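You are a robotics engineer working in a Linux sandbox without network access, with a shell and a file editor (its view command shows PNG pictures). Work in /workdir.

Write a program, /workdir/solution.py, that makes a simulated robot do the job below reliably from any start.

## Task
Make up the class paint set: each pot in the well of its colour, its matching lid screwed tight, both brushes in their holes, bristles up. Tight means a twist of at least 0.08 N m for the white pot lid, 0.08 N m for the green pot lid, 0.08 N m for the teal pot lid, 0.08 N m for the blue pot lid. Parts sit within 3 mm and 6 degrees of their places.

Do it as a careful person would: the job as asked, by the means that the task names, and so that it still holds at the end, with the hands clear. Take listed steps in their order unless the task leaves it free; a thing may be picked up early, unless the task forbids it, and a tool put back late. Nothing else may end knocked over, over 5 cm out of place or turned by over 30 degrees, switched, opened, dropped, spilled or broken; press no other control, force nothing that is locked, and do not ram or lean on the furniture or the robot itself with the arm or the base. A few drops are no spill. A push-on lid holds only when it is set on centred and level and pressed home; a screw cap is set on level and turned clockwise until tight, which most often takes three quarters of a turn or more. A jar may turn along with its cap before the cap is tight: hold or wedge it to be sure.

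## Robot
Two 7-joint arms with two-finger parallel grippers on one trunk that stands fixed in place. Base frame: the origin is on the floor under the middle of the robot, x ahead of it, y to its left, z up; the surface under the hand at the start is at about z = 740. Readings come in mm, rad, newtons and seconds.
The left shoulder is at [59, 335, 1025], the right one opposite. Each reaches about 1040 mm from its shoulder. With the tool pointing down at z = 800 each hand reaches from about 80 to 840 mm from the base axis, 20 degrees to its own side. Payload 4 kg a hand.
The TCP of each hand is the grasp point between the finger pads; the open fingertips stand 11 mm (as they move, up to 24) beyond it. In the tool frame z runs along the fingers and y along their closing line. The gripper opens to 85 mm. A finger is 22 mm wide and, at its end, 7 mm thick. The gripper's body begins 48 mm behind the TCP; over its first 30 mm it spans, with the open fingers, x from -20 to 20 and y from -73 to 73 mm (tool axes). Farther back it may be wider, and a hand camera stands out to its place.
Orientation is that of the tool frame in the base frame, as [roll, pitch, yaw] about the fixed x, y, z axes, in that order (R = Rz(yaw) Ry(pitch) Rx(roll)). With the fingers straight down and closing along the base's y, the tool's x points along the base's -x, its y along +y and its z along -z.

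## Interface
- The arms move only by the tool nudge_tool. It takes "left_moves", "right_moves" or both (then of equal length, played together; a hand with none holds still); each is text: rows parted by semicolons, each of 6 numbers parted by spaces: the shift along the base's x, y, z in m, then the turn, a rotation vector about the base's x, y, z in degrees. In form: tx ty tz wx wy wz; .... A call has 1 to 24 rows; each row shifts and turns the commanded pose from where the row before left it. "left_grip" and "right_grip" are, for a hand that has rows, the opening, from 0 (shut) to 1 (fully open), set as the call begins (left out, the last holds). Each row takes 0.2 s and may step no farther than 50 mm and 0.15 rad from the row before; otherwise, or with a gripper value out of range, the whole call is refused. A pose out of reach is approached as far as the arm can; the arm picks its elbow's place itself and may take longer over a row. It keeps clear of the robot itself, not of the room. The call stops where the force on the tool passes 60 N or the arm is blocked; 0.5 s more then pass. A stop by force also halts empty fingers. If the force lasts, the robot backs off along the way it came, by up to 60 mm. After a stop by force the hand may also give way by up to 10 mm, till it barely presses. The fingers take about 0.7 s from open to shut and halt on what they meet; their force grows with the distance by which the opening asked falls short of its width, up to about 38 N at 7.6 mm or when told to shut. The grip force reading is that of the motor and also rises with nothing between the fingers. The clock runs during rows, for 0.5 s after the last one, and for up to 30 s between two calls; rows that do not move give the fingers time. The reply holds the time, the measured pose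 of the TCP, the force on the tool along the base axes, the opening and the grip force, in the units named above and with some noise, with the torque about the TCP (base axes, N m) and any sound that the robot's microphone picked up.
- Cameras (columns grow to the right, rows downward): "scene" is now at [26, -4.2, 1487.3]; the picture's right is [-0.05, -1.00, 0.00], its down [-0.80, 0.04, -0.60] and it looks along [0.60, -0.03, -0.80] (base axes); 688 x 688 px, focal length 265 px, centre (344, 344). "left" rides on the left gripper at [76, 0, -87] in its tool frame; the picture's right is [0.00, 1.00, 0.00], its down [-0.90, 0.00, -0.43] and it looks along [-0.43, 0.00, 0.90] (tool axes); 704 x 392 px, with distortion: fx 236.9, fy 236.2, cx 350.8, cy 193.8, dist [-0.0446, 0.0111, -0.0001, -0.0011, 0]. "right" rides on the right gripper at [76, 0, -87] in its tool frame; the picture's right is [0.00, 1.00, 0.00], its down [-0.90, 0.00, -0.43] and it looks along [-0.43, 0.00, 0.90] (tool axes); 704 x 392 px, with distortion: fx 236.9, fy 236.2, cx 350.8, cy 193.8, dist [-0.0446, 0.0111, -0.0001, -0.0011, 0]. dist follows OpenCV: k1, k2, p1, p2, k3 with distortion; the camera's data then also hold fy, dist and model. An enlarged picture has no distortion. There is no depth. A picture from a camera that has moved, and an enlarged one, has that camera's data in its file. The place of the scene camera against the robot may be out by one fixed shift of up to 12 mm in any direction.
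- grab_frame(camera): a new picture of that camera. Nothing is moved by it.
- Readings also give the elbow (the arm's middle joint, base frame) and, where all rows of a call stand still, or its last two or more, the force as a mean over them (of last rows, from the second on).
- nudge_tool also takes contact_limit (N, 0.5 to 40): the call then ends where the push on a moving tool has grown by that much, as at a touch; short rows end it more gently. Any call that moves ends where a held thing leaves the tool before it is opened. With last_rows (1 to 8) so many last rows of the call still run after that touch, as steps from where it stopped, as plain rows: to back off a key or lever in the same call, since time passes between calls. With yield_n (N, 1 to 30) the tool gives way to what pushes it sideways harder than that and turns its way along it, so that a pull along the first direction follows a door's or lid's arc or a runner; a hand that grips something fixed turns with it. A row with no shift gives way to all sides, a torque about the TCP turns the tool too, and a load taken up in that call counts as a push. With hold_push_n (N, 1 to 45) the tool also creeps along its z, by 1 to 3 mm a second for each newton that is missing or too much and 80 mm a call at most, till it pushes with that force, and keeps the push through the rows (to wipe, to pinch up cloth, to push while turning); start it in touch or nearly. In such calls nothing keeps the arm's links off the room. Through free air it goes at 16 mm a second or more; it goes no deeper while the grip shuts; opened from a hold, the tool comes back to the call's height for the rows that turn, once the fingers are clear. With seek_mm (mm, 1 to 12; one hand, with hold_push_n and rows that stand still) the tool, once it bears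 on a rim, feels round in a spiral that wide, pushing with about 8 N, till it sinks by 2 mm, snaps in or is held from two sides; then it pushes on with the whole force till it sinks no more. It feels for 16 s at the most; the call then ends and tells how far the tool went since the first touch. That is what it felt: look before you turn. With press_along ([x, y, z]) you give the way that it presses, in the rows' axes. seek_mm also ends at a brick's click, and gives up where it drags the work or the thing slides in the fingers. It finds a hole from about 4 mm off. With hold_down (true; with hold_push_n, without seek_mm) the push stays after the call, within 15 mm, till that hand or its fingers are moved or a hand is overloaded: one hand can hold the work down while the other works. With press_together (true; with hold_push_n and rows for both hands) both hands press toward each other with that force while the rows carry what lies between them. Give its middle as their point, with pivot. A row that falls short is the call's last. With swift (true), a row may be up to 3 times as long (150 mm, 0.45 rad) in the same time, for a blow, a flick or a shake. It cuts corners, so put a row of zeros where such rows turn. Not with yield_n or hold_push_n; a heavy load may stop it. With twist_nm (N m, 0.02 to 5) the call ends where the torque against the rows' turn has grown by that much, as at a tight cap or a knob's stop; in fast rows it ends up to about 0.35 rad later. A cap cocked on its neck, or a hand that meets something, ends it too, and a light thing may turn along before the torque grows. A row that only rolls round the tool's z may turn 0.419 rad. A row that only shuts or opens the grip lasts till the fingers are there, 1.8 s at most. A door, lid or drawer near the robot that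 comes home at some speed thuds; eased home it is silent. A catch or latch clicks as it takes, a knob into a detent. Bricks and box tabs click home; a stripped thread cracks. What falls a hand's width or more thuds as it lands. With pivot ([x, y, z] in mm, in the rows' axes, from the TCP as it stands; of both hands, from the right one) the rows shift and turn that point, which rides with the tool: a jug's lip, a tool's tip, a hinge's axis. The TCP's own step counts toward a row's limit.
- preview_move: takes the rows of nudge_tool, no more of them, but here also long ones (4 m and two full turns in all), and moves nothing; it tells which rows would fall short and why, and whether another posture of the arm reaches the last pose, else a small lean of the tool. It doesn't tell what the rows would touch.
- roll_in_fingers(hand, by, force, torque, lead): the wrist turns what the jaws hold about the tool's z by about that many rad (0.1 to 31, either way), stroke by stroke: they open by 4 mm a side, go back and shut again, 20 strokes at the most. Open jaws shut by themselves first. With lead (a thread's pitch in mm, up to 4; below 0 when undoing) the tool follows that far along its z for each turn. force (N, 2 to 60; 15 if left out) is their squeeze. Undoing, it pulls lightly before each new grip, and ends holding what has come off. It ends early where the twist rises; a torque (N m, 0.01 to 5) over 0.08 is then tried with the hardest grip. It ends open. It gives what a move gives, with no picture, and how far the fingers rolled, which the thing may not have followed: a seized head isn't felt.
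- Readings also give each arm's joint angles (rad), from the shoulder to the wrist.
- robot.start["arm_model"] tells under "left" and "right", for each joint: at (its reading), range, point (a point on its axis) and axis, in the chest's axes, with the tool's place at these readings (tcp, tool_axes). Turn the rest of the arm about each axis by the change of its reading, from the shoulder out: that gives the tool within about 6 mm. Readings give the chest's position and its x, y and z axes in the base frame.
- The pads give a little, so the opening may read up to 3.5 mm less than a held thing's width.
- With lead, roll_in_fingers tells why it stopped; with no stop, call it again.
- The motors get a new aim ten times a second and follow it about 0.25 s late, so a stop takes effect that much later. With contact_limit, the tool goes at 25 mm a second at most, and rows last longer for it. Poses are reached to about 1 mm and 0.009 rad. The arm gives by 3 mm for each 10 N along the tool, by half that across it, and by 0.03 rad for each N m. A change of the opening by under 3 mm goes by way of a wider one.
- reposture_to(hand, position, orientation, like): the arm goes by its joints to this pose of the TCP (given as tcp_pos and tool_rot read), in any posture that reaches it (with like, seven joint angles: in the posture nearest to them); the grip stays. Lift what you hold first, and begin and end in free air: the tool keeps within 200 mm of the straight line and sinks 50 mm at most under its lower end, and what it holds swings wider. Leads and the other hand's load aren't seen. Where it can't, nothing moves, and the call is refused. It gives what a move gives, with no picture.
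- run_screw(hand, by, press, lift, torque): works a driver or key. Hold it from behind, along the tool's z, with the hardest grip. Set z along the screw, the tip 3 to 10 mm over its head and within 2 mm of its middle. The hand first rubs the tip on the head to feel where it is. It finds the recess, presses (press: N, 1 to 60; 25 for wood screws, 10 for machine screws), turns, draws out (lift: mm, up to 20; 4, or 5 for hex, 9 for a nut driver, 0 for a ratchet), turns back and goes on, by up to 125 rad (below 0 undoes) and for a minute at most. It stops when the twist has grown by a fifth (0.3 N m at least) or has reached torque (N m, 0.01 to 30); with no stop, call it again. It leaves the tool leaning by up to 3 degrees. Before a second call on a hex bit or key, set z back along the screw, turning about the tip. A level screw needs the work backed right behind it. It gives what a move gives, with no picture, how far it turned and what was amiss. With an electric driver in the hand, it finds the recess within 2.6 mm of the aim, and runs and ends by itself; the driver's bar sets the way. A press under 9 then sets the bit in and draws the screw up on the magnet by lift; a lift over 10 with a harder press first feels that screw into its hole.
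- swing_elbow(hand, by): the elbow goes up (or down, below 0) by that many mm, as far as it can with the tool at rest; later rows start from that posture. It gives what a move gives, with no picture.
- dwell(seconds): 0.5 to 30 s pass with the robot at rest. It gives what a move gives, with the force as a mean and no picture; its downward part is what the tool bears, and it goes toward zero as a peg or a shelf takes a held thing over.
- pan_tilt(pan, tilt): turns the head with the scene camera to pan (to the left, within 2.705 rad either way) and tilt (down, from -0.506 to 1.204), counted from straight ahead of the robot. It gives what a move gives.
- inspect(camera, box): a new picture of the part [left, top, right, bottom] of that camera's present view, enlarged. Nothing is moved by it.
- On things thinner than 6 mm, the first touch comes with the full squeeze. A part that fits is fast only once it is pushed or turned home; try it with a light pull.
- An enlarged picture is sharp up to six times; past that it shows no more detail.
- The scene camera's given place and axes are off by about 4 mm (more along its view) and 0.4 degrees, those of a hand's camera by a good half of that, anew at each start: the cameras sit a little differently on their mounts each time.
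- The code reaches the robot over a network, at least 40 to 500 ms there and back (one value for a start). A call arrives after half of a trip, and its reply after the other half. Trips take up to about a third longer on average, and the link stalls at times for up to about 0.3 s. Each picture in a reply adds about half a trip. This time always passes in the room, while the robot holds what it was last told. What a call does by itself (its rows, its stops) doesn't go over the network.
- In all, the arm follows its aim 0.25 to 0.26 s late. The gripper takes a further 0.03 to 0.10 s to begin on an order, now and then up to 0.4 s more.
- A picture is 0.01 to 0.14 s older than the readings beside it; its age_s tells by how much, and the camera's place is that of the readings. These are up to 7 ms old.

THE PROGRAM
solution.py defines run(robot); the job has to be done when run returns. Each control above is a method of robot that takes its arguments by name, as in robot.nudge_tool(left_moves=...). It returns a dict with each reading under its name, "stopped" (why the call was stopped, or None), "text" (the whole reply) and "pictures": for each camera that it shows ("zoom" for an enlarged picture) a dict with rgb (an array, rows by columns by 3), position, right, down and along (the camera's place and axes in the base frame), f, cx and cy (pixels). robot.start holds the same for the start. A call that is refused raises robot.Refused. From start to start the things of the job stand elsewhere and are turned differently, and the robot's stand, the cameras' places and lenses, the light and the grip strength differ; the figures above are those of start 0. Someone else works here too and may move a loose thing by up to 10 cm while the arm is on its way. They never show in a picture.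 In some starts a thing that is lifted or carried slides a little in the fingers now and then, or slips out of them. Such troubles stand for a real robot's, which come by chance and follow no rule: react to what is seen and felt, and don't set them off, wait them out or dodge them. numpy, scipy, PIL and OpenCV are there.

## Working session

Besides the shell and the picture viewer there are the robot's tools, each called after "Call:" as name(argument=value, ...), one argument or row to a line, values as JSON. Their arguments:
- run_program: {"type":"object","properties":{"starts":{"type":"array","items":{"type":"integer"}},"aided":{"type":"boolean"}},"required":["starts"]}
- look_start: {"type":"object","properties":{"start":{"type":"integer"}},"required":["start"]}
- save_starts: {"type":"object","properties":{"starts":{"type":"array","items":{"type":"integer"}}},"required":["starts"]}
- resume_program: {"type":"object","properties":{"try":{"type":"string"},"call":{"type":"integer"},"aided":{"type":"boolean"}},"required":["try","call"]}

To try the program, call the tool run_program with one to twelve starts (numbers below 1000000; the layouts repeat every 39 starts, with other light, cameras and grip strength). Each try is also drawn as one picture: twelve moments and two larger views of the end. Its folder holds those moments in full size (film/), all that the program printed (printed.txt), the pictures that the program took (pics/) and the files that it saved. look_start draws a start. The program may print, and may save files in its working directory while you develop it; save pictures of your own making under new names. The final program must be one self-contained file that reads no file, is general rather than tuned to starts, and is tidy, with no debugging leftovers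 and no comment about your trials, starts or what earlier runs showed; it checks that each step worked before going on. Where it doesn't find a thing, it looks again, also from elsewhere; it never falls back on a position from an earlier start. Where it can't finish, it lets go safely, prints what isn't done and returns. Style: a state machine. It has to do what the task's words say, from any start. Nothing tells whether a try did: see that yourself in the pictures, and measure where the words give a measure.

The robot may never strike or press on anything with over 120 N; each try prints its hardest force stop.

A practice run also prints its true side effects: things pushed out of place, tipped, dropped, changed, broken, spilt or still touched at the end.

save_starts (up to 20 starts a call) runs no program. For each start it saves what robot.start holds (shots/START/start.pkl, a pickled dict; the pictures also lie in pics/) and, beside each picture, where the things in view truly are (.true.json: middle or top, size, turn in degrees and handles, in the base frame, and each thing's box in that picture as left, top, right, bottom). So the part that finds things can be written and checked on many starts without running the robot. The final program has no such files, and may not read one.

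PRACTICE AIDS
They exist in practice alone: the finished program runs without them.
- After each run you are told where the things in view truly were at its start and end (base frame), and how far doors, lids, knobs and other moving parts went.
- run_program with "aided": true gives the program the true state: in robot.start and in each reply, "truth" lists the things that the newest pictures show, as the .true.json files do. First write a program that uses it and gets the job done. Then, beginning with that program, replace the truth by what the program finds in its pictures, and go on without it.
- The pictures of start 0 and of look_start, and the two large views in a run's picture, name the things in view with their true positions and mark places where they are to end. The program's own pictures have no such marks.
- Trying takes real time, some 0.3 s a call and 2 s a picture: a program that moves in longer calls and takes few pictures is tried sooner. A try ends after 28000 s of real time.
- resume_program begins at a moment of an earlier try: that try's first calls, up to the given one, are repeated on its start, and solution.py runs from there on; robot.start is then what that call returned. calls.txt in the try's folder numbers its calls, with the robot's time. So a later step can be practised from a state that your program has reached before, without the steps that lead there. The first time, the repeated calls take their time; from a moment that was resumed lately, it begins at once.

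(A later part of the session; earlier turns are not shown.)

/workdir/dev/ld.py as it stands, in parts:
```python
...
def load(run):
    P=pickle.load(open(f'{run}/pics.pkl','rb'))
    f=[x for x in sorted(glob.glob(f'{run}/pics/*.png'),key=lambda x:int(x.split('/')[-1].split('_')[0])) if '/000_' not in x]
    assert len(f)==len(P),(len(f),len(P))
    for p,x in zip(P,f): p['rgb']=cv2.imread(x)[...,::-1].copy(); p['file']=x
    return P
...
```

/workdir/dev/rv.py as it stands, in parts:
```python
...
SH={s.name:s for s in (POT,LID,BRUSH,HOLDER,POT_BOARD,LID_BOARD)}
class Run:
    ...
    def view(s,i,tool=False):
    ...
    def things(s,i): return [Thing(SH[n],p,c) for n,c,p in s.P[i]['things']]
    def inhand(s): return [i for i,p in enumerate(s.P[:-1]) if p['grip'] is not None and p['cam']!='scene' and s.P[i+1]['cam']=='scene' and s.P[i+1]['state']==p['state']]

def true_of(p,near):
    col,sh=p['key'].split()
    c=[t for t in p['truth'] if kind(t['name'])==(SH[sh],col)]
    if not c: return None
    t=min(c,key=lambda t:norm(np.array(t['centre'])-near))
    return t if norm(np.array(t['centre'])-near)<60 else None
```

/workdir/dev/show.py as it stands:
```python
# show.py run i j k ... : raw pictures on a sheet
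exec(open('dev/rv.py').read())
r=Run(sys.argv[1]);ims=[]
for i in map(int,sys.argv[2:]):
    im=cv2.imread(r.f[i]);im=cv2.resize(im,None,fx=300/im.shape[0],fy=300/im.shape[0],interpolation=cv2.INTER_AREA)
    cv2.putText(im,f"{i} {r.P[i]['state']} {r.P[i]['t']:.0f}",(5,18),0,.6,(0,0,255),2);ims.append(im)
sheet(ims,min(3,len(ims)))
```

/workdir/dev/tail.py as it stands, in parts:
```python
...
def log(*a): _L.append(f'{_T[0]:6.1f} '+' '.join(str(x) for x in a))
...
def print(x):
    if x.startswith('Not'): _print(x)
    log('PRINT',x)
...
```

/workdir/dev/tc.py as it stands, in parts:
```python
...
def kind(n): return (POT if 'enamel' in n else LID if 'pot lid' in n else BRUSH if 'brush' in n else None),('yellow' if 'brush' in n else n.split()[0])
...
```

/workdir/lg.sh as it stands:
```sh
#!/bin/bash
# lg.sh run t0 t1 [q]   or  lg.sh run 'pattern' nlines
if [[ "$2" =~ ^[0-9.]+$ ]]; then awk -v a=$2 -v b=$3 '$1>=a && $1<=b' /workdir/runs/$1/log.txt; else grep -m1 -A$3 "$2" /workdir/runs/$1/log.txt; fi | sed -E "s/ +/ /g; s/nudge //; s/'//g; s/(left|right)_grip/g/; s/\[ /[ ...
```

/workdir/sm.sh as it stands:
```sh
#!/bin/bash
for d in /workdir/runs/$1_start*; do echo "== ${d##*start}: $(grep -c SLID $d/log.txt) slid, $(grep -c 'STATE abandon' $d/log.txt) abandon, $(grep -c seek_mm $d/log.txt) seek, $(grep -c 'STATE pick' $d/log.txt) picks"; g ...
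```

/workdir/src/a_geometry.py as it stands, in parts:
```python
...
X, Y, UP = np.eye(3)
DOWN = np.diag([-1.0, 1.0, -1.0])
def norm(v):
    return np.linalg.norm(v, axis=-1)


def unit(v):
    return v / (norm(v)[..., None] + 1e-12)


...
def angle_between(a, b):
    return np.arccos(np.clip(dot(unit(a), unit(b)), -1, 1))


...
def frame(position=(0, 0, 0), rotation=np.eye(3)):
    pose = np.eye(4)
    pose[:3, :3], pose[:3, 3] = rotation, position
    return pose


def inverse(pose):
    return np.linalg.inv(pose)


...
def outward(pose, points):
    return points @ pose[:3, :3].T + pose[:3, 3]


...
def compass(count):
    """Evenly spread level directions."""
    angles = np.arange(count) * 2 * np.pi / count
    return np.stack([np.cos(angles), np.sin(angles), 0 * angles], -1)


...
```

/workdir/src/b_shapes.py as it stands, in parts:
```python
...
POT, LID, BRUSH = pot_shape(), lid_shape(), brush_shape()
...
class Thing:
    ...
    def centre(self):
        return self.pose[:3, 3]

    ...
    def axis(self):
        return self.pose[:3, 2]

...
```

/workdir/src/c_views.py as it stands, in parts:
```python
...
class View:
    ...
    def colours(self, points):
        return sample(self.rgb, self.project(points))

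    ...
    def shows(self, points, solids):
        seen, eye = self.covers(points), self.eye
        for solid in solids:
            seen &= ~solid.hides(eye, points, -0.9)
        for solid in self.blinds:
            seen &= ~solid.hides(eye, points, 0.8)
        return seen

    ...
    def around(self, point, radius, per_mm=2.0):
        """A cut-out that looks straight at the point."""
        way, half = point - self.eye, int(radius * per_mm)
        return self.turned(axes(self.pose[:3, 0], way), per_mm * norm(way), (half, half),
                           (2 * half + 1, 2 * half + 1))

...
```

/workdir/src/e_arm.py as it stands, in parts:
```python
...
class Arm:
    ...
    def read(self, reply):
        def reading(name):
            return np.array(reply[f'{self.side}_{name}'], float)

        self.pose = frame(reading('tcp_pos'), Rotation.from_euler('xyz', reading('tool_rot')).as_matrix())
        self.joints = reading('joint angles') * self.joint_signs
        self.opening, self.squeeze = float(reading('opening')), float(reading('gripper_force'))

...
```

Call:
run_program(
  starts=[2,20,7,22,34,25,27,29,33,35,36,5],
  aided=true,
)

```text
start 2: the program ran to its end; ended at 873 s after 542 calls; force stops 0; side effects: none; picture: runs/015_start2/film.png
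truly, at the start (base frame, mm): paint pot holder middle [589.0, -6.0, 754.0], turned -92.0 degrees; white enamel pot middle [476.0, 99.0, 766.0], turned -10.0 degrees; green enamel pot middle [624.0, 346.0, 778.0], turned -70.0 degrees; teal enamel pot middle [688.0, 265.0, 778.0], turned 8.0 degrees; blue enamel pot middle [445.0, 390.0, 758.0], turned -98.0 degrees; chubby yellow brush middle [688.0, -295.0, 821.0], turned -90.0 degrees; chubby yellow brush middle [688.0, -225.0, 821.0], turned -90.0 degrees; white pot lid middle [714.0, 45.0, 746.0], turned 128.0 degrees; green pot lid middle [509.0, -192.0, 764.0], turned -84.0 degrees; teal pot lid middle [450.0, -286.0, 746.0], turned -166.0 degrees; blue pot lid middle [544.0, -410.0, 746.0], turned -139.0 degrees; pot board middle [608.0, 305.0, 746.0], turned -90.0 degrees; lid board middle [608.0, -265.0, 749.0], turned -90.0 degrees; teal t-shirt middle [869.0, 404.0, 777.0], its own corners (two of the hem, then the upper outer ends) [[804.0, 402.0, 745.0], [858.0, 396.0, 746.0], [905.0, 305.0, 745.0], [816.0, 477.0, 745.0]], the middle of its top edge [936.0, 392.0, 746.0], 18% lying open; cream shirt basket middle [863.0, 390.0, 770.0], turned -90.0 degrees
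truly, at the end (base frame, mm): paint pot holder middle [589.0, -6.0, 754.0], turned -92.0 degrees; white enamel pot middle [580.0, 94.0, 778.0], turned -3.0 degrees; green enamel pot middle [578.0, 28.0, 778.0], turned -94.0 degrees; teal enamel pot middle [576.0, -38.0, 778.0], turned -4.0 degrees; blue enamel pot middle [574.0, -104.0, 778.0], turned -4.0 degrees; chubby yellow brush middle [634.0, 59.0, 827.0], turned -65.0 degrees; chubby yellow brush middle [631.0, -73.0, 827.0], turned -76.0 degrees; white pot lid middle [580.0, 94.0, 801.0], turned -32.0 degrees; green pot lid middle [578.0, 28.0, 801.0], turned 104.0 degrees; teal pot lid middle [576.0, -38.0, 801.0], turned 32.0 degrees; blue pot lid middle [574.0, -104.0, 801.0], turned 78.0 degrees; pot board middle [608.0, 305.0, 746.0], turned -90.0 degrees; lid board middle [608.0, -265.0, 749.0], turned -90.0 degrees

start 20: the program ran to its end; ended at 839 s after 551 calls; force stops 0; side effects: none; picture: runs/015_start20/film.png
truly, at the start (base frame, mm): paint pot holder middle [472.0, 87.0, 754.0], turned 176.0 degrees; white enamel pot middle [641.0, 312.0, 778.0], turned -4.0 degrees; green enamel pot middle [712.0, 148.0, 766.0], turned 110.0 degrees; teal enamel pot middle [743.0, 303.0, 770.0], turned 13.0 degrees; blue enamel pot middle [585.0, 438.0, 766.0], turned 97.0 degrees; chubby yellow brush middle [688.0, -295.0, 821.0], turned -90.0 degrees; chubby yellow brush middle [688.0, -225.0, 821.0], turned -90.0 degrees; white pot lid middle [719.0, -362.0, 756.0], turned -109.0 degrees; green pot lid middle [601.0, -154.0, 756.0], turned -107.0 degrees; teal pot lid middle [551.0, -80.0, 746.0], turned 8.0 degrees; blue pot lid middle [599.0, -408.0, 746.0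], turned 57.0 degrees; pot board middle [608.0, 305.0, 746.0], turned -90.0 degrees
truly, at the end (base frame, mm): paint pot holder middle [472.0, 87.0, 754.0], turned 176.0 degrees; white enamel pot middle [572.0, 92.0, 778.0], turned -6.0 degrees; green enamel pot middle [506.0, 97.0, 778.0], turned 84.0 degrees; teal enamel pot middle [440.0, 101.0, 778.0], turned 84.0 degrees; blue enamel pot middle [374.0, 106.0, 778.0], turned 85.0 degrees; chubby yellow brush middle [535.0, 38.0, 827.0], turned -58.0 degrees; chubby yellow brush middle [403.0, 48.0, 827.0], turned -54.0 degrees; white pot lid middle [572.0, 92.0, 801.0], turned 143.0 degrees; green pot lid middle [506.0, 97.0, 801.0], turned 21.0 degrees; teal pot lid middle [440.0, 101.0, 801.0], turned -167.0 degrees; blue pot lid middle [374.0, 106.0, 801.0], turned -54.0 degrees; pot board middle [608.0, 305.0, 746.0], turned -90.0 degrees; lid board middle [608.0, -265.0, 749.0], turned -90.0 degrees

start 7: the program ran to its end; ended at 942 s after 590 calls; force stops 0; side effects: none; picture: runs/015_start7/film.png
truly, at the start (base frame, mm): paint pot holder middle [520.0, -2.0, 754.0], turned 149.0 degrees; white enamel pot middle [785.0, 111.0, 758.0], turned 27.0 degrees; green enamel pot middle [549.0, 286.0, 778.0], turned -36.0 degrees; teal enamel pot middle [563.0, 343.0, 778.0], turned 91.0 degrees; blue enamel pot middle [489.0, 201.0, 758.0], turned -89.0 degrees; chubby yellow brush middle [702.0, -353.0, 821.0], turned -89.0 degrees; chubby yellow brush middle [701.0, -283.0, 821.0], turned -89.0 degrees; white pot lid middle [656.0, -279.0, 764.0], turned -104.0 degrees; green pot lid middle [635.0, -444.0, 757.0], turned 10.0 degrees; teal pot lid middle [685.0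, -395.0, 764.0], turned 18.0 degrees; blue pot lid middle [515.0, -428.0, 756.0], turned 142.0 degrees; lid board middle [622.0, -325.0, 749.0], turned -89.0 degrees; pot board middle [658.0, 255.0, 746.0], turned -90.0 degrees
truly, at the end (base frame, mm): paint pot holder middle [520.0, -2.0, 754.0], turned 149.0 degrees; white enamel pot middle [611.0, -42.0, 778.0], turned -32.0 degrees; green enamel pot middle [554.0, -9.0, 778.0], turned -123.0 degrees; teal enamel pot middle [498.0, 25.0, 778.0], turned 58.0 degrees; blue enamel pot middle [441.0, 59.0, 778.0], turned 58.0 degrees; chubby yellow brush middle [441.0, -7.0, 827.0], turned -43.0 degrees; chubby yellow brush middle [554.0, -74.0, 827.0], turned -48.0 degrees; white pot lid middle [611.0, -42.0, 801.0], turned 109.0 degrees; green pot lid middle [554.0, -9.0, 801.0], turned -112.0 degrees; teal pot lid middle [498.0, 25.0, 801.0], turned -138.0 degrees; blue pot lid middle [441.0, 59.0, 801.0], turned 141.0 degrees; lid board middle [622.0, -325.0, 749.0], turned -89.0 degrees; pot board middle [658.0, 255.0, 746.0], turned -90.0 degrees

start 22: the program ran to its end; ended at 864 s after 516 calls; force stops 0; side effects: none; picture: runs/015_start22/film.png
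truly, at the start (base frame, mm): paint pot holder middle [598.0, 20.0, 754.0], turned -90.0 degrees; white enamel pot middle [689.0, 321.0, 778.0], turned -89.0 degrees; green enamel pot middle [698.0, 381.0, 778.0], turned 76.0 degrees; teal enamel pot middle [598.0, 325.0, 778.0], turned 139.0 degrees; blue enamel pot middle [719.0, -56.0, 766.0], turned 76.0 degrees; chubby yellow brush middle [688.0, -295.0, 821.0], turned -90.0 degrees; chubby yellow brush middle [688.0, -225.0, 821.0], turned -90.0 degrees; white pot lid middle [439.0, 77.0, 746.0], turned 26.0 degrees; green pot lid middle [723.0, -145.0, 746.0], turned 95.0 degrees; teal pot lid middle [613.0, -154.0, 756.0], turned -173.0 degrees; blue pot lid middle [594.0, -395.0, 746.0], turned 59.0 degrees; lid board middle [608.0, -265.0, 749.0], turned -90.0 degrees; pot board middle [608.0, 325.0, 746.0], turned -102.0 degrees; orange t-shirt middle [867.0, -358.0, 781.0], its own corners (two of the hem, then the upper outer ends) [[849.0, -390.0, 745.0], [856.0, -330.0, 746.0], [838.0, -262.0, 745.0], [902.0, -422.0, 745.0]], the middle of its top edge [860.0, -325.0, 802.0], 16% lying open; grey shirt basket middle [863.0, -350.0, 770.0], turned -90.0 degrees; leaflet middle [874.0, 22.0, 873.0], turned -89.0 degrees
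truly, at the end (base frame, mm): paint pot holder middle [598.0, 20.0, 754.0], turned -90.0 degrees; white enamel pot middle [586.0, 119.0, 778.0], turned -92.0 degrees; green enamel pot middle [586.0, 53.0, 778.0], turned -2.0 degrees; teal enamel pot middle [586.0, -13.0, 778.0], turned 178.0 degrees; blue enamel pot middle [587.0, -79.0, 778.0], turned 178.0 degrees; chubby yellow brush middle [642.0, 86.0, 827.0], turned -60.0 degrees; chubby yellow brush middle [642.0, -46.0, 827.0], turned -73.0 degrees; white pot lid middle [586.0, 119.0, 801.0], turned -137.0 degrees; green pot lid middle [586.0, 53.0, 801.0], turned -90.0 degrees; teal pot lid middle [586.0, -13.0, 801.0], turned -23.0 degrees; blue pot lid middle [587.0, -79.0, 801.0], turned -30.0 degrees; pot board middle [608.0, 325.0, 746.0], turned -102.0 degrees; lid board middle [608.0, -265.0, 749.0], turned -90.0 degrees

start 34: the program ran to its end; ended at 1003 s after 600 calls; force stops 0; side effects: none; picture: runs/015_start34/film.png
truly, at the start (base frame, mm): paint pot holder middle [598.0, -80.0, 754.0], turned -90.0 degrees; white enamel pot middle [672.0, 81.0, 770.0], turned -29.0 degrees; green enamel pot middle [713.0, 295.0, 778.0], turned -138.0 degrees; teal enamel pot middle [479.0, -25.0, 766.0], turned 17.0 degrees; blue enamel pot middle [446.0, 98.0, 766.0], turned -21.0 degrees; chubby yellow brush middle [698.0, -399.0, 821.0], turned -94.0 degrees; chubby yellow brush middle [703.0, -329.0, 821.0], turned -94.0 degrees; white pot lid middle [727.0, -67.0, 746.0], turned 94.0 degrees; green pot lid middle [638.0, -307.0, 764.0], turned -19.0 degrees; teal pot lid middle [755.0, -459.0, 758.0], turned -102.0 degrees; blue pot lid middle [446.0, -280.0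, 746.0], turned -154.0 degrees; pot board middle [608.0, 205.0, 746.0], turned -90.0 degrees; lid board middle [621.0, -363.0, 749.0], turned -94.0 degrees
truly, at the end (base frame, mm): paint pot holder middle [597.0, -80.0, 754.0], turned -90.0 degrees; white enamel pot middle [585.0, 19.0, 778.0], turned -92.0 degrees; green enamel pot middle [585.0, -47.0, 778.0], turned -92.0 degrees; teal enamel pot middle [585.0, -112.0, 778.0], turned -1.0 degrees; blue enamel pot middle [584.0, -179.0, 778.0], turned -92.0 degrees; chubby yellow brush middle [640.0, -146.0, 827.0], turned -80.0 degrees; chubby yellow brush middle [641.0, -15.0, 827.0], turned -62.0 degrees; white pot lid middle [585.0, 19.0, 801.0], turned 132.0 degrees; green pot lid middle [585.0, -47.0, 801.0], turned 178.0 degrees; teal pot lid middle [585.0, -112.0, 801.0], turned 29.0 degrees; blue pot lid middle [584.0, -179.0, 801.0], turned 35.0 degrees; lid board middle [621.0, -363.0, 749.0], turned -94.0 degrees; pot board middle [608.0, 205.0, 746.0], turned -90.0 degrees

start 25: the program ran to its end; ended at 812 s after 550 calls; force stops 0; side effects: none; picture: runs/015_start25/film.png
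truly, at the start (base frame, mm): paint pot holder middle [595.0, 74.0, 754.0], turned 51.0 degrees; white enamel pot middle [638.0, 514.0, 758.0], turned -170.0 degrees; green enamel pot middle [568.0, 434.0, 778.0], turned 104.0 degrees; teal enamel pot middle [509.0, 303.0, 766.0], turned -149.0 degrees; blue enamel pot middle [701.0, 266.0, 778.0], turned -71.0 degrees; chubby yellow brush middle [750.0, -243.0, 821.0], turned -93.0 degrees; chubby yellow brush middle [754.0, -173.0, 821.0], turned -93.0 degrees; white pot lid middle [543.0, -165.0, 746.0], turned 122.0 degrees; green pot lid middle [674.0, -147.0, 764.0], turned 130.0 degrees; teal pot lid middle [552.0, -343.0, 746.0], turned 95.0 degrees; blue pot lid middle [740.0, -123.0, 764.0], turned -107.0 degrees; pot board middle [658.0, 355.0, 746.0], turned -90.0 degrees
truly, at the end (base frame, mm): paint pot holder middle [595.0, 75.0, 754.0], turned 51.0 degrees; white enamel pot middle [541.0, -10.0, 778.0], turned 139.0 degrees; green enamel pot middle [583.0, 42.0, 778.0], turned 49.0 degrees; teal enamel pot middle [625.0, 93.0, 778.0], turned 139.0 degrees; blue enamel pot middle [666.0, 144.0, 778.0], turned -131.0 degrees; chubby yellow brush middle [602.0, 154.0, 827.0], turned -68.0 degrees; chubby yellow brush middle [518.0, 51.0, 827.0], turned -55.0 degrees; white pot lid middle [541.0, -10.0, 801.0], turned -32.0 degrees; green pot lid middle [583.0, 42.0, 801.0], turned -36.0 degrees; teal pot lid middle [625.0, 93.0, 801.0], turned -56.0 degrees; blue pot lid middle [666.0, 144.0, 801.0], turned 127.0 degrees; pot board middle [658.0, 355.0, 746.0], turned -90.0 degrees

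start 27: the program ran to its end; ended at 950 s after 561 calls; force stops 0; side effects: none; picture: runs/015_start27/film.png
truly, at the start (base frame, mm): paint pot holder middle [640.0, -93.0, 754.0], turned -87.0 degrees; white enamel pot middle [682.0, 241.0, 778.0], turned 22.0 degrees; green enamel pot middle [526.0, 60.0, 766.0], turned 143.0 degrees; teal enamel pot middle [797.0, 92.0, 758.0], turned 64.0 degrees; blue enamel pot middle [570.0, 288.0, 778.0], turned 170.0 degrees; chubby yellow brush middle [741.0, -413.0, 821.0], turned -97.0 degrees; chubby yellow brush middle [750.0, -343.0, 821.0], turned -97.0 degrees; white pot lid middle [589.0, -476.0, 756.0], turned 153.0 degrees; green pot lid middle [503.0, -243.0, 746.0], turned 154.0 degrees; teal pot lid middle [498.0, -398.0, 746.0], turned -60.0 degrees; blue pot lid middle [744.0, -180.0, 746.0], turned 2.0 degrees; pot board middle [669.0, 218.0, 746.0], turned -97.0 degrees
truly, at the end (base frame, mm): paint pot holder middle [640.0, -93.0, 754.0], turned -87.0 degrees; white enamel pot middle [623.0, 5.0, 778.0], turned 1.0 degrees; green enamel pot middle [626.0, -61.0, 778.0], turned 91.0 degrees; teal enamel pot middle [630.0, -127.0, 778.0], turned -178.0 degrees; blue enamel pot middle [633.0, -193.0, 778.0], turned 91.0 degrees; chubby yellow brush middle [681.0, -26.0, 827.0], turned -65.0 degrees; chubby yellow brush middle [687.0, -157.0, 827.0], turned -72.0 degrees; white pot lid middle [623.0, 5.0, 801.0], turned 89.0 degrees; green pot lid middle [626.0, -61.0, 801.0], turned -11.0 degrees; teal pot lid middle [630.0, -127.0, 801.0], turned 150.0 degrees; blue pot lid middle [633.0, -193.0, 801.0], turned -180.0 degrees; lid board middle [666.0, -373.0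, 749.0], turned -97.0 degrees

start 29: the program ran to its end; ended at 2232 s after 1273 calls; force stops 0; side effects: none; picture: runs/015_start29/film.png
truly, at the start (base frame, mm): paint pot holder middle [574.0, -80.0, 754.0], turned -160.0 degrees; white enamel pot middle [675.0, 336.0, 766.0], turned 140.0 degrees; green enamel pot middle [457.0, 306.0, 758.0], turned -42.0 degrees; teal enamel pot middle [570.0, 144.0, 778.0], turned -58.0 degrees; blue enamel pot middle [440.0, 82.0, 758.0], turned -64.0 degrees; chubby yellow brush middle [661.0, -398.0, 821.0], turned -91.0 degrees; chubby yellow brush middle [662.0, -328.0, 821.0], turned -91.0 degrees; white pot lid middle [692.0, -266.0, 756.0], turned -64.0 degrees; green pot lid middle [660.0, -504.0, 746.0], turned 25.0 degrees; teal pot lid middle [478.0, -382.0, 764.0], turned -52.0 degrees; blue pot lid middle [606.0, -380.0, 764.0], turned -158.0 degrees; lid board middle [581.0, -366.0, 749.0], turned -91.0 degrees; pot board middle [608.0, 205.0, 746.0], turned -90.0 degrees
truly, at the end (base frame, mm): paint pot holder middle [574.0, -80.0, 754.0], turned -160.0 degrees; white enamel pot middle [663.0, -35.0, 778.0], turned 110.0 degrees; green enamel pot middle [600.0, -57.0, 778.0], turned 108.0 degrees; teal enamel pot middle [539.0, -80.0, 778.0], turned -70.0 degrees; blue enamel pot middle [476.0, -102.0, 778.0], turned -72.0 degrees; chubby yellow brush middle [526.0, -143.0, 827.0], turned -59.0 degrees; chubby yellow brush middle [651.0, -99.0, 827.0], turned -74.0 degrees; white pot lid middle [663.0, -35.0, 801.0], turned 74.0 degrees; green pot lid middle [600.0, -57.0, 801.0], turned -129.0 degrees; teal pot lid middle [539.0, -80.0, 801.0], turned 171.0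 degrees; blue pot lid middle [476.0, -102.0, 801.0], turned 38.0 degrees; lid board middle [581.0, -366.0, 749.0], turned -91.0 degrees; pot board middle [608.0, 205.0, 746.0], turned -90.0 degrees

start 33: the program ran to its end; ended at 1529 s after 858 calls; force stops 0; side effects: none; picture: runs/015_start33/film.png
truly, at the start (base frame, mm): paint pot holder middle [619.0, -14.0, 754.0], turned 171.0 degrees; white enamel pot middle [570.0, 282.0, 778.0], turned -66.0 degrees; green enamel pot middle [499.0, 315.0, 758.0], turned 30.0 degrees; teal enamel pot middle [605.0, 391.0, 778.0], turned 43.0 degrees; blue enamel pot middle [492.0, 198.0, 758.0], turned -123.0 degrees; chubby yellow brush middle [749.0, -301.0, 821.0], turned -96.0 degrees; chubby yellow brush middle [756.0, -231.0, 821.0], turned -96.0 degrees; white pot lid middle [768.0, -193.0, 764.0], turned 71.0 degrees; green pot lid middle [680.0, -416.0, 746.0], turned -82.0 degrees; teal pot lid middle [602.0, -413.0, 746.0], turned 112.0 degrees; blue pot lid middle [631.0, -270.0, 764.0], turned -93.0 degrees; lid board middle [673.0, -263.0, 749.0], turned -96.0 degrees; pot board middle [658.0, 305.0, 746.0], turned -90.0 degrees
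truly, at the end (base frame, mm): paint pot holder middle [619.0, -14.0, 754.0], turned 171.0 degrees; white enamel pot middle [719.0, -18.0, 778.0], turned -101.0 degrees; green enamel pot middle [654.0, -7.0, 778.0], turned -11.0 degrees; teal enamel pot middle [589.0, 4.0, 778.0], turned -11.0 degrees; blue enamel pot middle [524.0, 14.0, 778.0], turned 169.0 degrees; chubby yellow brush middle [678.0, -68.0, 827.0], turned -77.0 degrees; chubby yellow brush middle [547.0, -46.0, 827.0], turned -59.0 degrees; white pot lid middle [719.0, -18.0, 801.0], turned -30.0 degrees; green pot lid middle [654.0, -7.0, 801.0], turned -129.0 degrees; teal pot lid middle [589.0, 4.0, 801.0], turned -30.0 degrees; blue pot lid middle [524.0, 14.0, 801.0], turned 116.0 degrees; pot board middle [658.0, 305.0, 746.0], turned -90.0 degrees; lid board middle [673.0, -263.0, 749.0], turned -96.0 degrees

start 35: the program ran to its end; ended at 922 s after 586 calls; force stops 0; side effects: none; picture: runs/015_start35/film.png
truly, at the start (base frame, mm): paint pot holder middle [575.0, 48.0, 754.0], turned 6.0 degrees; white enamel pot middle [744.0, 389.0, 758.0], turned 83.0 degrees; green enamel pot middle [590.0, 248.0, 778.0], turned 52.0 degrees; teal enamel pot middle [439.0, 222.0, 758.0], turned -106.0 degrees; blue enamel pot middle [526.0, 439.0, 770.0], turned 151.0 degrees; chubby yellow brush middle [688.0, -295.0, 821.0], turned -90.0 degrees; chubby yellow brush middle [688.0, -225.0, 821.0], turned -90.0 degrees; white pot lid middle [536.0, -134.0, 746.0], turned -109.0 degrees; green pot lid middle [557.0, -394.0, 746.0], turned 4.0 degrees; teal pot lid middle [479.0, -179.0, 746.0], turned 58.0 degrees; blue pot lid middle [607.0, -249.0,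 764.0], turned -135.0 degrees; lid board middle [608.0, -265.0, 749.0], turned -90.0 degrees; pot board middle [606.0, 311.0, 746.0], turned -90.0 degrees; leaflet middle [855.0, 43.0, 873.0], turned -86.0 degrees
truly, at the end (base frame, mm): paint pot holder middle [575.0, 48.0, 754.0], turned 6.0 degrees; white enamel pot middle [478.0, 26.0, 778.0], turned 94.0 degrees; green enamel pot middle [543.0, 33.0, 778.0], turned 94.0 degrees; teal enamel pot middle [609.0, 39.0, 778.0], turned 95.0 degrees; blue enamel pot middle [675.0, 46.0, 778.0], turned 94.0 degrees; chubby yellow brush middle [504.0, 85.0, 827.0], turned -51.0 degrees; chubby yellow brush middle [636.0, 99.0, 827.0], turned -61.0 degrees; white pot lid middle [478.0, 26.0, 801.0], turned 43.0 degrees; green pot lid middle [543.0, 33.0, 801.0], turned -84.0 degrees; teal pot lid middle [609.0, 39.0, 801.0], turned -87.0 degrees; blue pot lid middle [675.0, 46.0, 801.0], turned 36.0 degrees; pot board middle [606.0, 311.0, 746.0], turned -90.0 degrees; lid board middle [608.0, -265.0, 749.0], turned -90.0 degrees

start 36: the program ran to its end; ended at 858 s after 585 calls; force stops 0; side effects: none; picture: runs/015_start36/film.png
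truly, at the start (base frame, mm): paint pot holder middle [541.0, 70.0, 754.0], turned 7.0 degrees; white enamel pot middle [447.0, 259.0, 758.0], turned -12.0 degrees; green enamel pot middle [713.0, 227.0, 778.0], turned -85.0 degrees; teal enamel pot middle [648.0, 173.0, 768.0], turned -175.0 degrees; blue enamel pot middle [637.0, 436.0, 766.0], turned 96.0 degrees; chubby yellow brush middle [692.0, -303.0, 821.0], turned -92.0 degrees; chubby yellow brush middle [695.0, -233.0, 821.0], turned -92.0 degrees; white pot lid middle [665.0, -133.0, 746.0], turned 160.0 degrees; green pot lid middle [601.0, -61.0, 746.0], turned 12.0 degrees; teal pot lid middle [570.0, -236.0, 764.0], turned -6.0 degrees; blue pot lid middle [560.0, -415.0, 746.0], turned -31.0 degrees; pot board middle [608.0, 305.0, 746.0], turned -90.0 degrees; lid board middle [613.0, -271.0, 749.0], turned -92.0 degrees; leaflet middle [865.0, 15.0, 873.0], turned -90.0 degrees
truly, at the end (base frame, mm): paint pot holder middle [541.0, 70.0, 754.0], turned 7.0 degrees; white enamel pot middle [445.0, 46.0, 778.0], turned -175.0 degrees; green enamel pot middle [510.0, 54.0, 778.0], turned 6.0 degrees; teal enamel pot middle [576.0, 62.0, 778.0], turned 95.0 degrees; blue enamel pot middle [641.0, 70.0, 778.0], turned 95.0 degrees; chubby yellow brush middle [471.0, 105.0, 827.0], turned -54.0 degrees; chubby yellow brush middle [602.0, 122.0, 827.0], turned -68.0 degrees; white pot lid middle [445.0, 46.0, 801.0], turned -14.0 degrees; green pot lid middle [510.0, 54.0, 801.0], turned -163.0 degrees; teal pot lid middle [576.0, 62.0, 801.0], turned -168.0 degrees; blue pot lid middle [641.0, 70.0, 801.0], turned -160.0 degrees; pot board middle [608.0, 305.0, 746.0], turned -90.0 degrees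; lid board middle [613.0, -271.0, 749.0], turned -92.0 degrees

start 5: the program ran to its end; ended at 920 s after 575 calls; force stops 0; side effects: none; picture: runs/015_start5/film.png
truly, at the start (base frame, mm): paint pot holder middle [559.0, 44.0, 754.0], turned -5.0 degrees; white enamel pot middle [752.0, 330.0, 778.0], turned -179.0 degrees; green enamel pot middle [783.0, 236.0, 766.0], turned -12.0 degrees; teal enamel pot middle [499.0, 183.0, 766.0], turned -66.0 degrees; blue enamel pot middle [515.0, 376.0, 766.0], turned -170.0 degrees; chubby yellow brush middle [753.0, -251.0, 821.0], turned -96.0 degrees; chubby yellow brush middle [760.0, -181.0, 821.0], turned -96.0 degrees; white pot lid middle [671.0, -219.0, 764.0], turned 91.0 degrees; green pot lid middle [551.0, -357.0, 746.0], turned 0.0 degrees; teal pot lid middle [718.0, -73.0, 746.0], turned 46.0 degrees; blue pot lid middle [541.0, -251.0, 746.0], turned 105.0 degrees; lid board middle [676.0, -213.0, 749.0], turned -96.0 degrees
truly, at the end (base frame, mm): paint pot holder middle [559.0, 44.0, 754.0], turned -5.0 degrees; white enamel pot middle [459.0, 40.0, 778.0], turned -96.0 degrees; green enamel pot middle [525.0, 35.0, 778.0], turned -6.0 degrees; teal enamel pot middle [591.0, 29.0, 778.0], turned -96.0 degrees; blue enamel pot middle [656.0, 24.0, 778.0], turned 174.0 degrees; chubby yellow brush middle [496.0, 93.0, 827.0], turned -59.0 degrees; chubby yellow brush middle [628.0, 83.0, 827.0], turned -66.0 degrees; white pot lid middle [459.0, 40.0, 801.0], turned -63.0 degrees; green pot lid middle [525.0, 35.0, 801.0], turned -144.0 degrees; teal pot lid middle [591.0, 29.0, 801.0], turned 130.0 degrees; blue pot lid middle [656.0, 24.0, 801.0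], turned -44.0 degrees; pot board middle [658.0, 355.0, 746.0], turned -90.0 degrees
```

```bash
cd /workdir; sort -n /tmp/mem.txt | tail -1; ./sm.sh 015
```

```text
2649
== 2: 0 slid, 0 abandon, 0 seek, 11 picks
== 20: 2 slid, 0 abandon, 0 seek, 10 picks
== 22: 1 slid, 0 abandon, 0 seek, 10 picks
== 25: 2 slid, 0 abandon, 0 seek, 11 picks
 1 pick, blue pot: it has moved
== 27: 1 slid, 0 abandon, 0 seek, 11 picks
== 29: 8 slid, 1 abandon, 0 seek, 27 picks
 2 insert, green lid: it does not go in
 1 measure, green lid: it is not where it seemed to be
 1 pick, green lid: it has moved
 1 pick, green lid: no grip clears the things round it
 3 put_down, green lid: something is in its way
== 33: 0 slid, 0 abandon, 12 seek, 14 picks
 4 insert, green lid: it does not go in
== 34: 0 slid, 0 abandon, 1 seek, 12 picks
 1 pick, green pot: it has moved
== 35: 0 slid, 0 abandon, 1 seek, 12 picks
 3 recover, blue lid: right hand out of reach, approached as far as the arm can
 1 release, blue lid: right hand out of reach, approached as far as the arm can
== 36: 3 slid, 0 abandon, 0 seek, 11 picks
 1 release, yellow brush: right hand out of reach, approached as far as the arm can
== 5: 2 slid, 0 abandon, 0 seek, 12 picks
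 1 pick, blue pot: it has moved
== 7: 2 slid, 0 abandon, 0 seek, 12 picks
```

```bash
cd /workdir && cp -r src /tmp/src_015; cat > dev/tr.py <<'E'
# tr.py run key t0 t1 : belief vs truth at each hand picture
exec(open('dev/rv.py').read())
r=Run(sys.argv[1]);key=sys.argv[2];col,sh=key.split();last=None
for i,p in enumerate(r.P[:-1]):
    if p['key']==key and float(sys.argv[3])<=p['t']<=float(sys.argv[4]) and p['state']!='survey' and (r.P[i+1]['state']!=p['state']):
        t=[t for t in p['truth'] if kind(t['name'])==(SH[sh],col)]
        b=[x for x in r.things(i+1) if x.shape is SH[sh] and x.colour==col]
        print(i,round(p['t']),p['state'],*[f"true {np.array(x['centre'],int)} {x['tilt']}" for x in t],*[f"bel {x.centre.round().astype(int)} {np.degrees(angle_between(x.axis,UP)):.0f}" for x in b])
E
python dev/tr.py 015_start29 "green lid" 0 3000 | awk 'NR<=12 || /measure/' | head -34; echo; python dev/tr.py 015_start33 "green lid" 0 3000 | awk 'NR<=5 || /measure/'
```

```text
128 827 measure true [ 660 -504  746] 180 bel [ 660 -504  747] 180
129 837 pick true [ 660 -504  746] 180 bel [ 660 -504  746] 180
131 845 carry true [ 660 -506  771] 180 bel [ 660 -506  772] 180
133 861 put_down true [411  41 773] 90 bel [410  40 757] 90
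138 890 measure true [410  40 757] 90 bel [410  41 757] 90
139 897 pick true [410  40 757] 90 bel [412  40 757] 90
141 904 carry true [410  38 781] 90 bel [410  38 782] 91
146 920 insert true [601 -56 826] 2 bel [602 -56 826] 5
148 920 carry true [601 -56 826] 2 bel [602 -56 826] 5
160 949 insert true [599 -57 829] 5 bel [599 -57 829] 0
165 968 carry true [395 497 978] 50 bel [395 497 978] 54
177 1004 insert true [600 -58 830] 1 bel [600 -57 829] 0
348 1935 measure true [601 -56 805] 0
356 1968 measure true [601 -56 805] 0 bel [589 -23 773] 69
365 2017 measure true [601 -56 805] 0 bel [599 -48 786] 17
370 2048 measure true [601 -56 805] 0 bel [601 -57 805] 3

127 766 measure true [ 680 -416  746] 180 bel [ 680 -416  747] 180
128 774 pick true [ 680 -416  746] 180 bel [ 680 -416  746] 180
130 780 carry true [ 680 -416  773] 180 bel [ 680 -416  774] 180
132 789 put_down true [411   0 774] 90 bel [410   0 757] 90
137 816 measure true [412   3 757] 90 bel [412   4 757] 90
181 1068 measure true [ 470 -219  757] 90 bel [ 470 -219  757] 90
225 1309 measure true [ 468 -220  757] 90 bel [ 468 -220  757] 90
233 1358 measure true [654  -7 805] 0 bel [654  -7 805] 1
```

```bash
cd /workdir && ./lg.sh 015_start33 816 900 | grep -v "repos" | head -32; echo;  ./lg.sh 015_start29 900 950 | grep -E "cl|seen|hand|approach"; python dev/show.py 015_start33 141 142 143
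```

```text
 816.5 #486 l [336.9 -2.6 960.5] F [-0.6 -0.4 0.] Mz -0.01 op 45.4 0.2 
 816.5 measured green lid [411.74 3.92 757.94] [-0.71 0.7 0.06]
 816.5 STATE pick green lid pic 138
 818.7 #488 l [337.2 -1.3 1000.] F [-1.1 -0.3 0.4] Mz -0.03 op 45.4 0.1 
 823.7 #490 l [400.7 497.7 1001.5] F [0.2 0.2 0.9] Mz 0.01 op 45.4 0.1 
 830.5 #493 r [382.4 -10.4 963.9] F [0.3 -0.9 -0.3] Mz -0.05 op 43.3 0.1 
 832.7 #494 r [382.5 34.6 802.4] F [0.2 1.5 0.4] Mz 0.02 op 43.3 0.1 
 834.2 #496 r {g: 0.51} [380.9 32.9 801.3] F [-0.9 0.3 -0.1] Mz 0.0 op 43.7 0.0 
 836.8 #497 r {cl: 4} [398.3 12.1 769.1] F [0.7 0.4 0.5] Mz 0.03 op 43.2 0.1 
 836.8 approach fix [0.2 -0.21 -0.] err [-1.8 -2.7 -1. -0.2 -0. -0.1] tool z [0.48 -0.43 -0.77] w 34
 838.1 #498 r {g: 0.0} [398.7 11.7 769.1] F [0.4 -0.9 -0.1] Mz 0.01 op 34.0 20.5 
 839.6 #499 r [399. 13.2 794.3] F [0.5 0.4 0.] Mz 0.0 op 34.0 20.6 
 839.6 STATE carry green lid pic 139
 839.6 in hand [0.2 0.4 -0.3 0. -1. 0.]
 846.8 #503 r [643.1 -13.6 851.9] F [-0.5 -0.3 -0.6] Mz 0.0 op 34.0 20.4 
 847.9 #504 r [643.1 -13.2 844.2] F [-0.2 0.4 -1.3] Mz 0.01 op 34.0 20.4 
 847.9 STATE insert green lid pic 141
 847.9 in hand [0.1 0.2 -0.1 0. -0.1 0.]
 847.9 holder seen [-0.1 -0.2 0. -0. -0. 0.] target [643.93 -13.92 820.98] tool z [0.62 0.45 -0.64]
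 850.6 #508 r [642.9 -14.6 839.1] F [0.6 -0.5 0.6] Mz -0.04 op 34.0 21.1 
 851.7 #509 r [643.2 -14.2 831.5] F [0.4 -0.6 0.3] Mz 0.01 op 34.0 20.3 
 853.6 #510 r {cl: 3} [644.1 -13.5 825.8] F [0.8 -0.2 0.7] Mz 0.01 op 34.0 20.9 STOP 6: the force on the tool changed by as much as was asked; the com
 855.1 #511 r [645.4 -12.9 843.6] F [-0.2 0.4 -0.6] Mz -0.03 op 34.0 20.9 
 855.1 in hand [0.1 0.1 0. 0. -0.4 0.]
 855.1 holder seen [0.3 -0.3 0.3 -0. -0. 0.1] target [644.28 -14.25 821.25] tool z [0.62 0.45 -0.64]
 857.8 #515 r [643.8 -15. 837.1] F [0.1 0.9 1.1] Mz -0.02 op 34.0 21.0 
 858.9 #516 r [644.2 -14.4 832.2] F [-0.1 -0.4 -0.1] Mz -0.01 op 34.0 20.3 
 861.0 #517 r {cl: 3} [644.4 -14. 825.8] F [-0.1 0.6 0.5] Mz 0.02 op 34.0 20.8 STOP 7: the force on the tool changed by as much as was asked; the comm
 878.3 #518 r {seek_mm: 3} [647.5 -13.8 825.4] F [-0.2 1.5 4.9] Mz 0.01 op 34.0 21.1 the right tool went since the first touch: [2.6, 0.6, -0.2]
 879.8 #519 r [646.4 -15.8 839.8] F [-0.4 -0.2 -0.5] Mz -0.02 op 34.0 21.1 
 879.8 in hand [0.1 0.2 -0. 0. -0.1 0.]
 879.8 holder seen [0.8 -0.2 -1. -0. 0. 0.] target [644.85 -13.97 819.98] tool z [0.62 0.45 -0.64]

 901.4 #486 l {cl: 4} [428.6 37. 769.] F [-1.2 -0.1 -0.4] Mz -0.02 op 42.9 0.0 
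 901.4 approach fix [2.52 -0.34 -0.] err [0.1 -2.7 -1. -0.1 0. -0.] tool z [-0.64 0.03 -0.77] w 34
 904.5 in hand [-1.7 -0.1 1.6 -0.5 -1. -0.4]
 911.8 in hand [-0.3 0.1 -0.1 0. -0. 0.]
 911.8 holder seen [-0.9 1. -0.1 -0. 0. 0.1] target [591.23 -48.83 821.91] tool z [0.58 -0.5 -0.64]
 918.6 #498 l {cl: 3} [591.9 -48.3 824.7] F [1.1 0.3 1.3] Mz -0.02 op 34.0 30.5 STOP 6: the force on the tool changed by as much as was asked; the com
 920.3 in hand SLID [-1.4 -0.2 1.8 -0.2 -4.4 -0.3]
 920.3 in hand [-0.1 -0. 0. -0. -0.1 -0.]
 926.7 in hand [-0. -0. 0. -0. 0. -0.]
 926.7 holder seen [-0.8 0.7 0.1 0. -0. 0.1] target [589.39 -48.2 823.22] tool z [0.62 -0.52 -0.58]
 932.8 #511 l {cl: 3} [589.8 -49. 837.4] F [0.4 0.1 0.4] Mz 0.01 op 34.0 31.4 STOP 3: the force on the tool changed by as much as was asked; the comma
 934.1 in hand [0. -0.1 0. -0. 0.1 -0.]
 934.1 holder seen [-0.8 0.7 0.3 0. -0. 0.1] target [589.32 -48.2 823.39] tool z [0.62 -0.52 -0.58]
 940.1 #518 l {cl: 3} [589. -47.1 837.3] F [0. 0. 0.7] Mz -0.02 op 34.0 31.5 STOP 2: the force on the tool changed by as much as was asked; the comman
 941.5 in hand [-0.1 -0.1 -0. -0. -0. -0.]
 941.5 holder seen [-0.6 0.8 0.2 0. -0. 0.1] target [589.57 -48.12 823.34] tool z [0.62 -0.52 -0.58]
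 947.5 #525 l {cl: 3} [590.2 -48.4 837.4] F [-0.2 1.1 1.] Mz -0.03 op 34.0 30.9 STOP 2: the force on the tool changed by as much as was asked; the com
 948.9 in hand [-0. -0. -0. -0. 0.1 -0.]
 948.9 holder seen [-0.7 0.6 0.2 0. -0. 0.1] target [589.48 -48.31 823.32] tool z [0.62 -0.52 -0.58]
```

View /workdir/v/a.png

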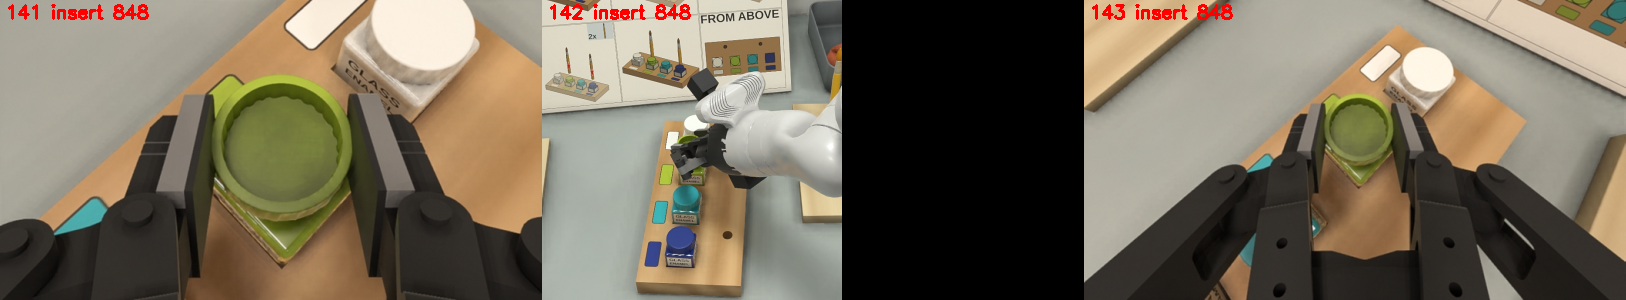

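```bash
cd /workdir && ./lg.sh 015_start29 926 934 q | grep "#"; python dev/show.py 015_start29 149 150 151
```

```text
 926.7 #505 l [589.2 -49.5 846.7] F [0.1 0. -1.] Mz -0.01 op 34.0 30.3 q [0.7 0.8 0.2 2. 0.3 -0.7 -0.3] 
 930.1 #509 l [589.4 -48.8 840.8] F [-0.1 -0.8 -0.7] Mz -0.02 op 34.0 30.6 q [0.7 0.8 0.2 2. 0.3 -0.7 -0.3] 
 931.3 #510 l [589.8 -48.9 837.2] F [0.1 1.4 4.3] Mz 0.0 op 34.0 30.7 q [0.7 0.8 0.2 2. 0.3 -0.7 -0.3] 
 932.8 #511 l {cl: 3} [589.8 -49. 837.4] F [0.4 0.1 0.4] Mz 0.01 op 34.0 31.4 q [0.7 0.8 0.2 2. 0.3 -0.7 -0.3] STOP 3: the force on the tool changed b
```

View /workdir/v/a.png

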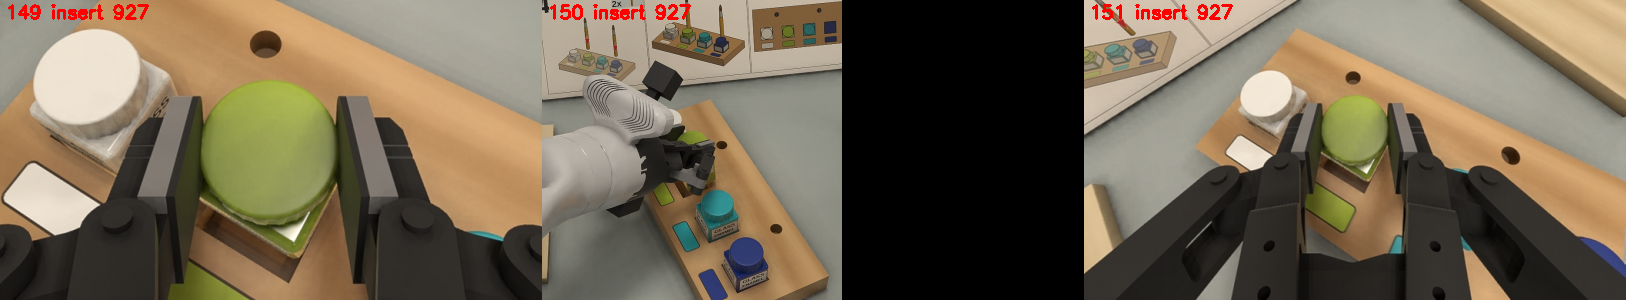

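```bash
cd /workdir
cat > dev/t16.py <<'E'
# collect lid faces with known polarity
exec(open('dev/rv.py').read())
D=[]
for n in sorted(glob.glob('runs/01[25]_start*/pics.pkl')):
  r=Run(n.split('/')[1]);H=set(r.inhand())
  for i,p in enumerate(r.P[:-3]):
    if 'lid' not in p['key'] or p['cam']=='scene' or (n[5:16]=='015_start29' and p['t']>915): continue
    col=p['key'].split()[0]
    if i in H:
        if r.P[i+2]['grip'] is None: continue
        b=Thing(LID,p['tool']@inverse(r.P[i+2]['grip']),col)
    elif p['state'] in('measure','pick'):
        j=i if p['state']=='pick' else i+1+(r.P[i+1]['state']=='measure')
        b=[x for x in r.things(j) if x.shape is LID and x.colour==col]
        if not b: continue
        b=b[0]
    else: continue
    t=true_of(p,b.centre)
    if t is None or norm(np.array(t['centre'])-b.centre)>2.5: continue
    known=abs(t['tilt']-90)>12
    if known and (t['tilt']>90)!=(b.axis[2]<0): b.pose=b.pose@frame(rotation=DOWN);wrong=1
    else: wrong=0
    v=r.view(i).around(b.centre,26,3 if i in H else 2);v.camera=types.SimpleNamespace(error=v.camera.error)
    D.append((n[5:16],i,p['state'],known,wrong,b.pose,col,v))
pickle.dump(D,open('dev/lids.pkl','wb'));print(len(D),sum(d[4] for d in D))
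E
python dev/t16.py; cat > dev/t17.py <<'E'
exec(open('dev/rv.py').read())
D=pickle.load(open('dev/lids.pkl','rb'));R=[]
disc=np.vstack([compass(24) * radius for radius in (4, 7, 10, 12, 13.5, 15)])
for n,i,st,known,wrong,pose,col,v in D:
    lid=Thing(LID,pose,col);f=lid.axis@unit(v.eye-lid.centre)
    pts=outward(pose,disc+UP*6.5*np.sign(f));pts=pts[v.shows(pts,[])]
    if len(pts)<72 or abs(f)<.25: continue
    a,b=np.percentile(v.colours(pts).max(-1),[20,80])
    ring=outward(pose,compass(48)[:,None]*np.array([10.6,13.1,15.6])[:,None]+UP*6.5*np.sign(f))
    ok=v.shows(ring,[]).all(1);L=np.log(v.colours(ring[ok]).max(-1))
    R.append((f,known,np.log(b/a),np.percentile(abs(L[:,2]-L[:,1]),70),np.percentile(L[:,2]-L[:,1],75),st in('measure','pick'),n,i,col))
for far in (1,0):
  for sg in (1,-1):
    X_=np.array([r[2:5] for r in R if r[1] and r[5]==far and r[0]*sg>0]);print('far' if far else 'hand','top' if sg>0 else 'hollow',len(X_),*np.percentile(X_,[0,5,50,95,100],axis=0).T)
for r in R:
    if not r[1] and r[5]: print(r[6][9:],r[7],r[8],np.array([r[0],*r[2:5]]),end='; ')
E
python dev/t17.py | sed 's/  */ /g'
```

```text
604 20
far top 359 [0. 0.01 0.03 0.22 0.48] [0. 0.01 0.02 0.06 0.09] [-0.05 -0.01 0.01 0.05 0.07]
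far hollow 21 [0.36 0.36 0.54 0.83 0.93] [0.57 0.61 0.85 1.07 1.26] [0.62 0.67 0.89 1.17 1.36]
hand top 157 [0.08 0.11 0.4 0.52 0.58] [0.06 0.12 0.2 0.29 0.38] [-0.08 -0.03 0.03 0.08 0.11]
hand hollow 27 [0.2 0.2 0.34 0.63 0.63] [0.51 0.54 0.76 0.95 0.96] [0.52 0.59 0.82 0.97 0.97]
13 143 white [0.37 0.16 0.1 0.04]; 13 145 white [0.95 0.09 0.2 0.2 ]; 4/ 117 blue [0.38 0.15 0.05 0.02]; 4/ 119 blue [0.92 0.06 0.06 0.01]; 4/ 159 white [0.38 0.14 0.16 0.11]; 4/ 161 white [0.92 0.18 0.18 0.18]; 29 137 green [0.3 0.12 0.07 0.05]; 29 139 green [0.94 0.08 0.14 0.12]; 33 138 green [0.92 0.49 0.81 0.82]; 33 182 green [0.94 0.53 0.96 1.02]; 33 226 green [0.92 0.12 0.07 0.04]; 34 75 teal [0.39 0.17 0.16 0.01]; 34 77 teal [0.94 0.08 0.04 0. ]; 5/ 112 teal [0.39 0.16 0.1 0.01]; 5/ 114 teal [0.92 0.06 0.04 0.01]; 7/ 115 green [0.31 0.13 0.06 0.03]; 7/ 116 green [-0.27 0.26 0.53 0.53]; 7/ 117 green [0.92 0.14 0.08 0.06]; 
```

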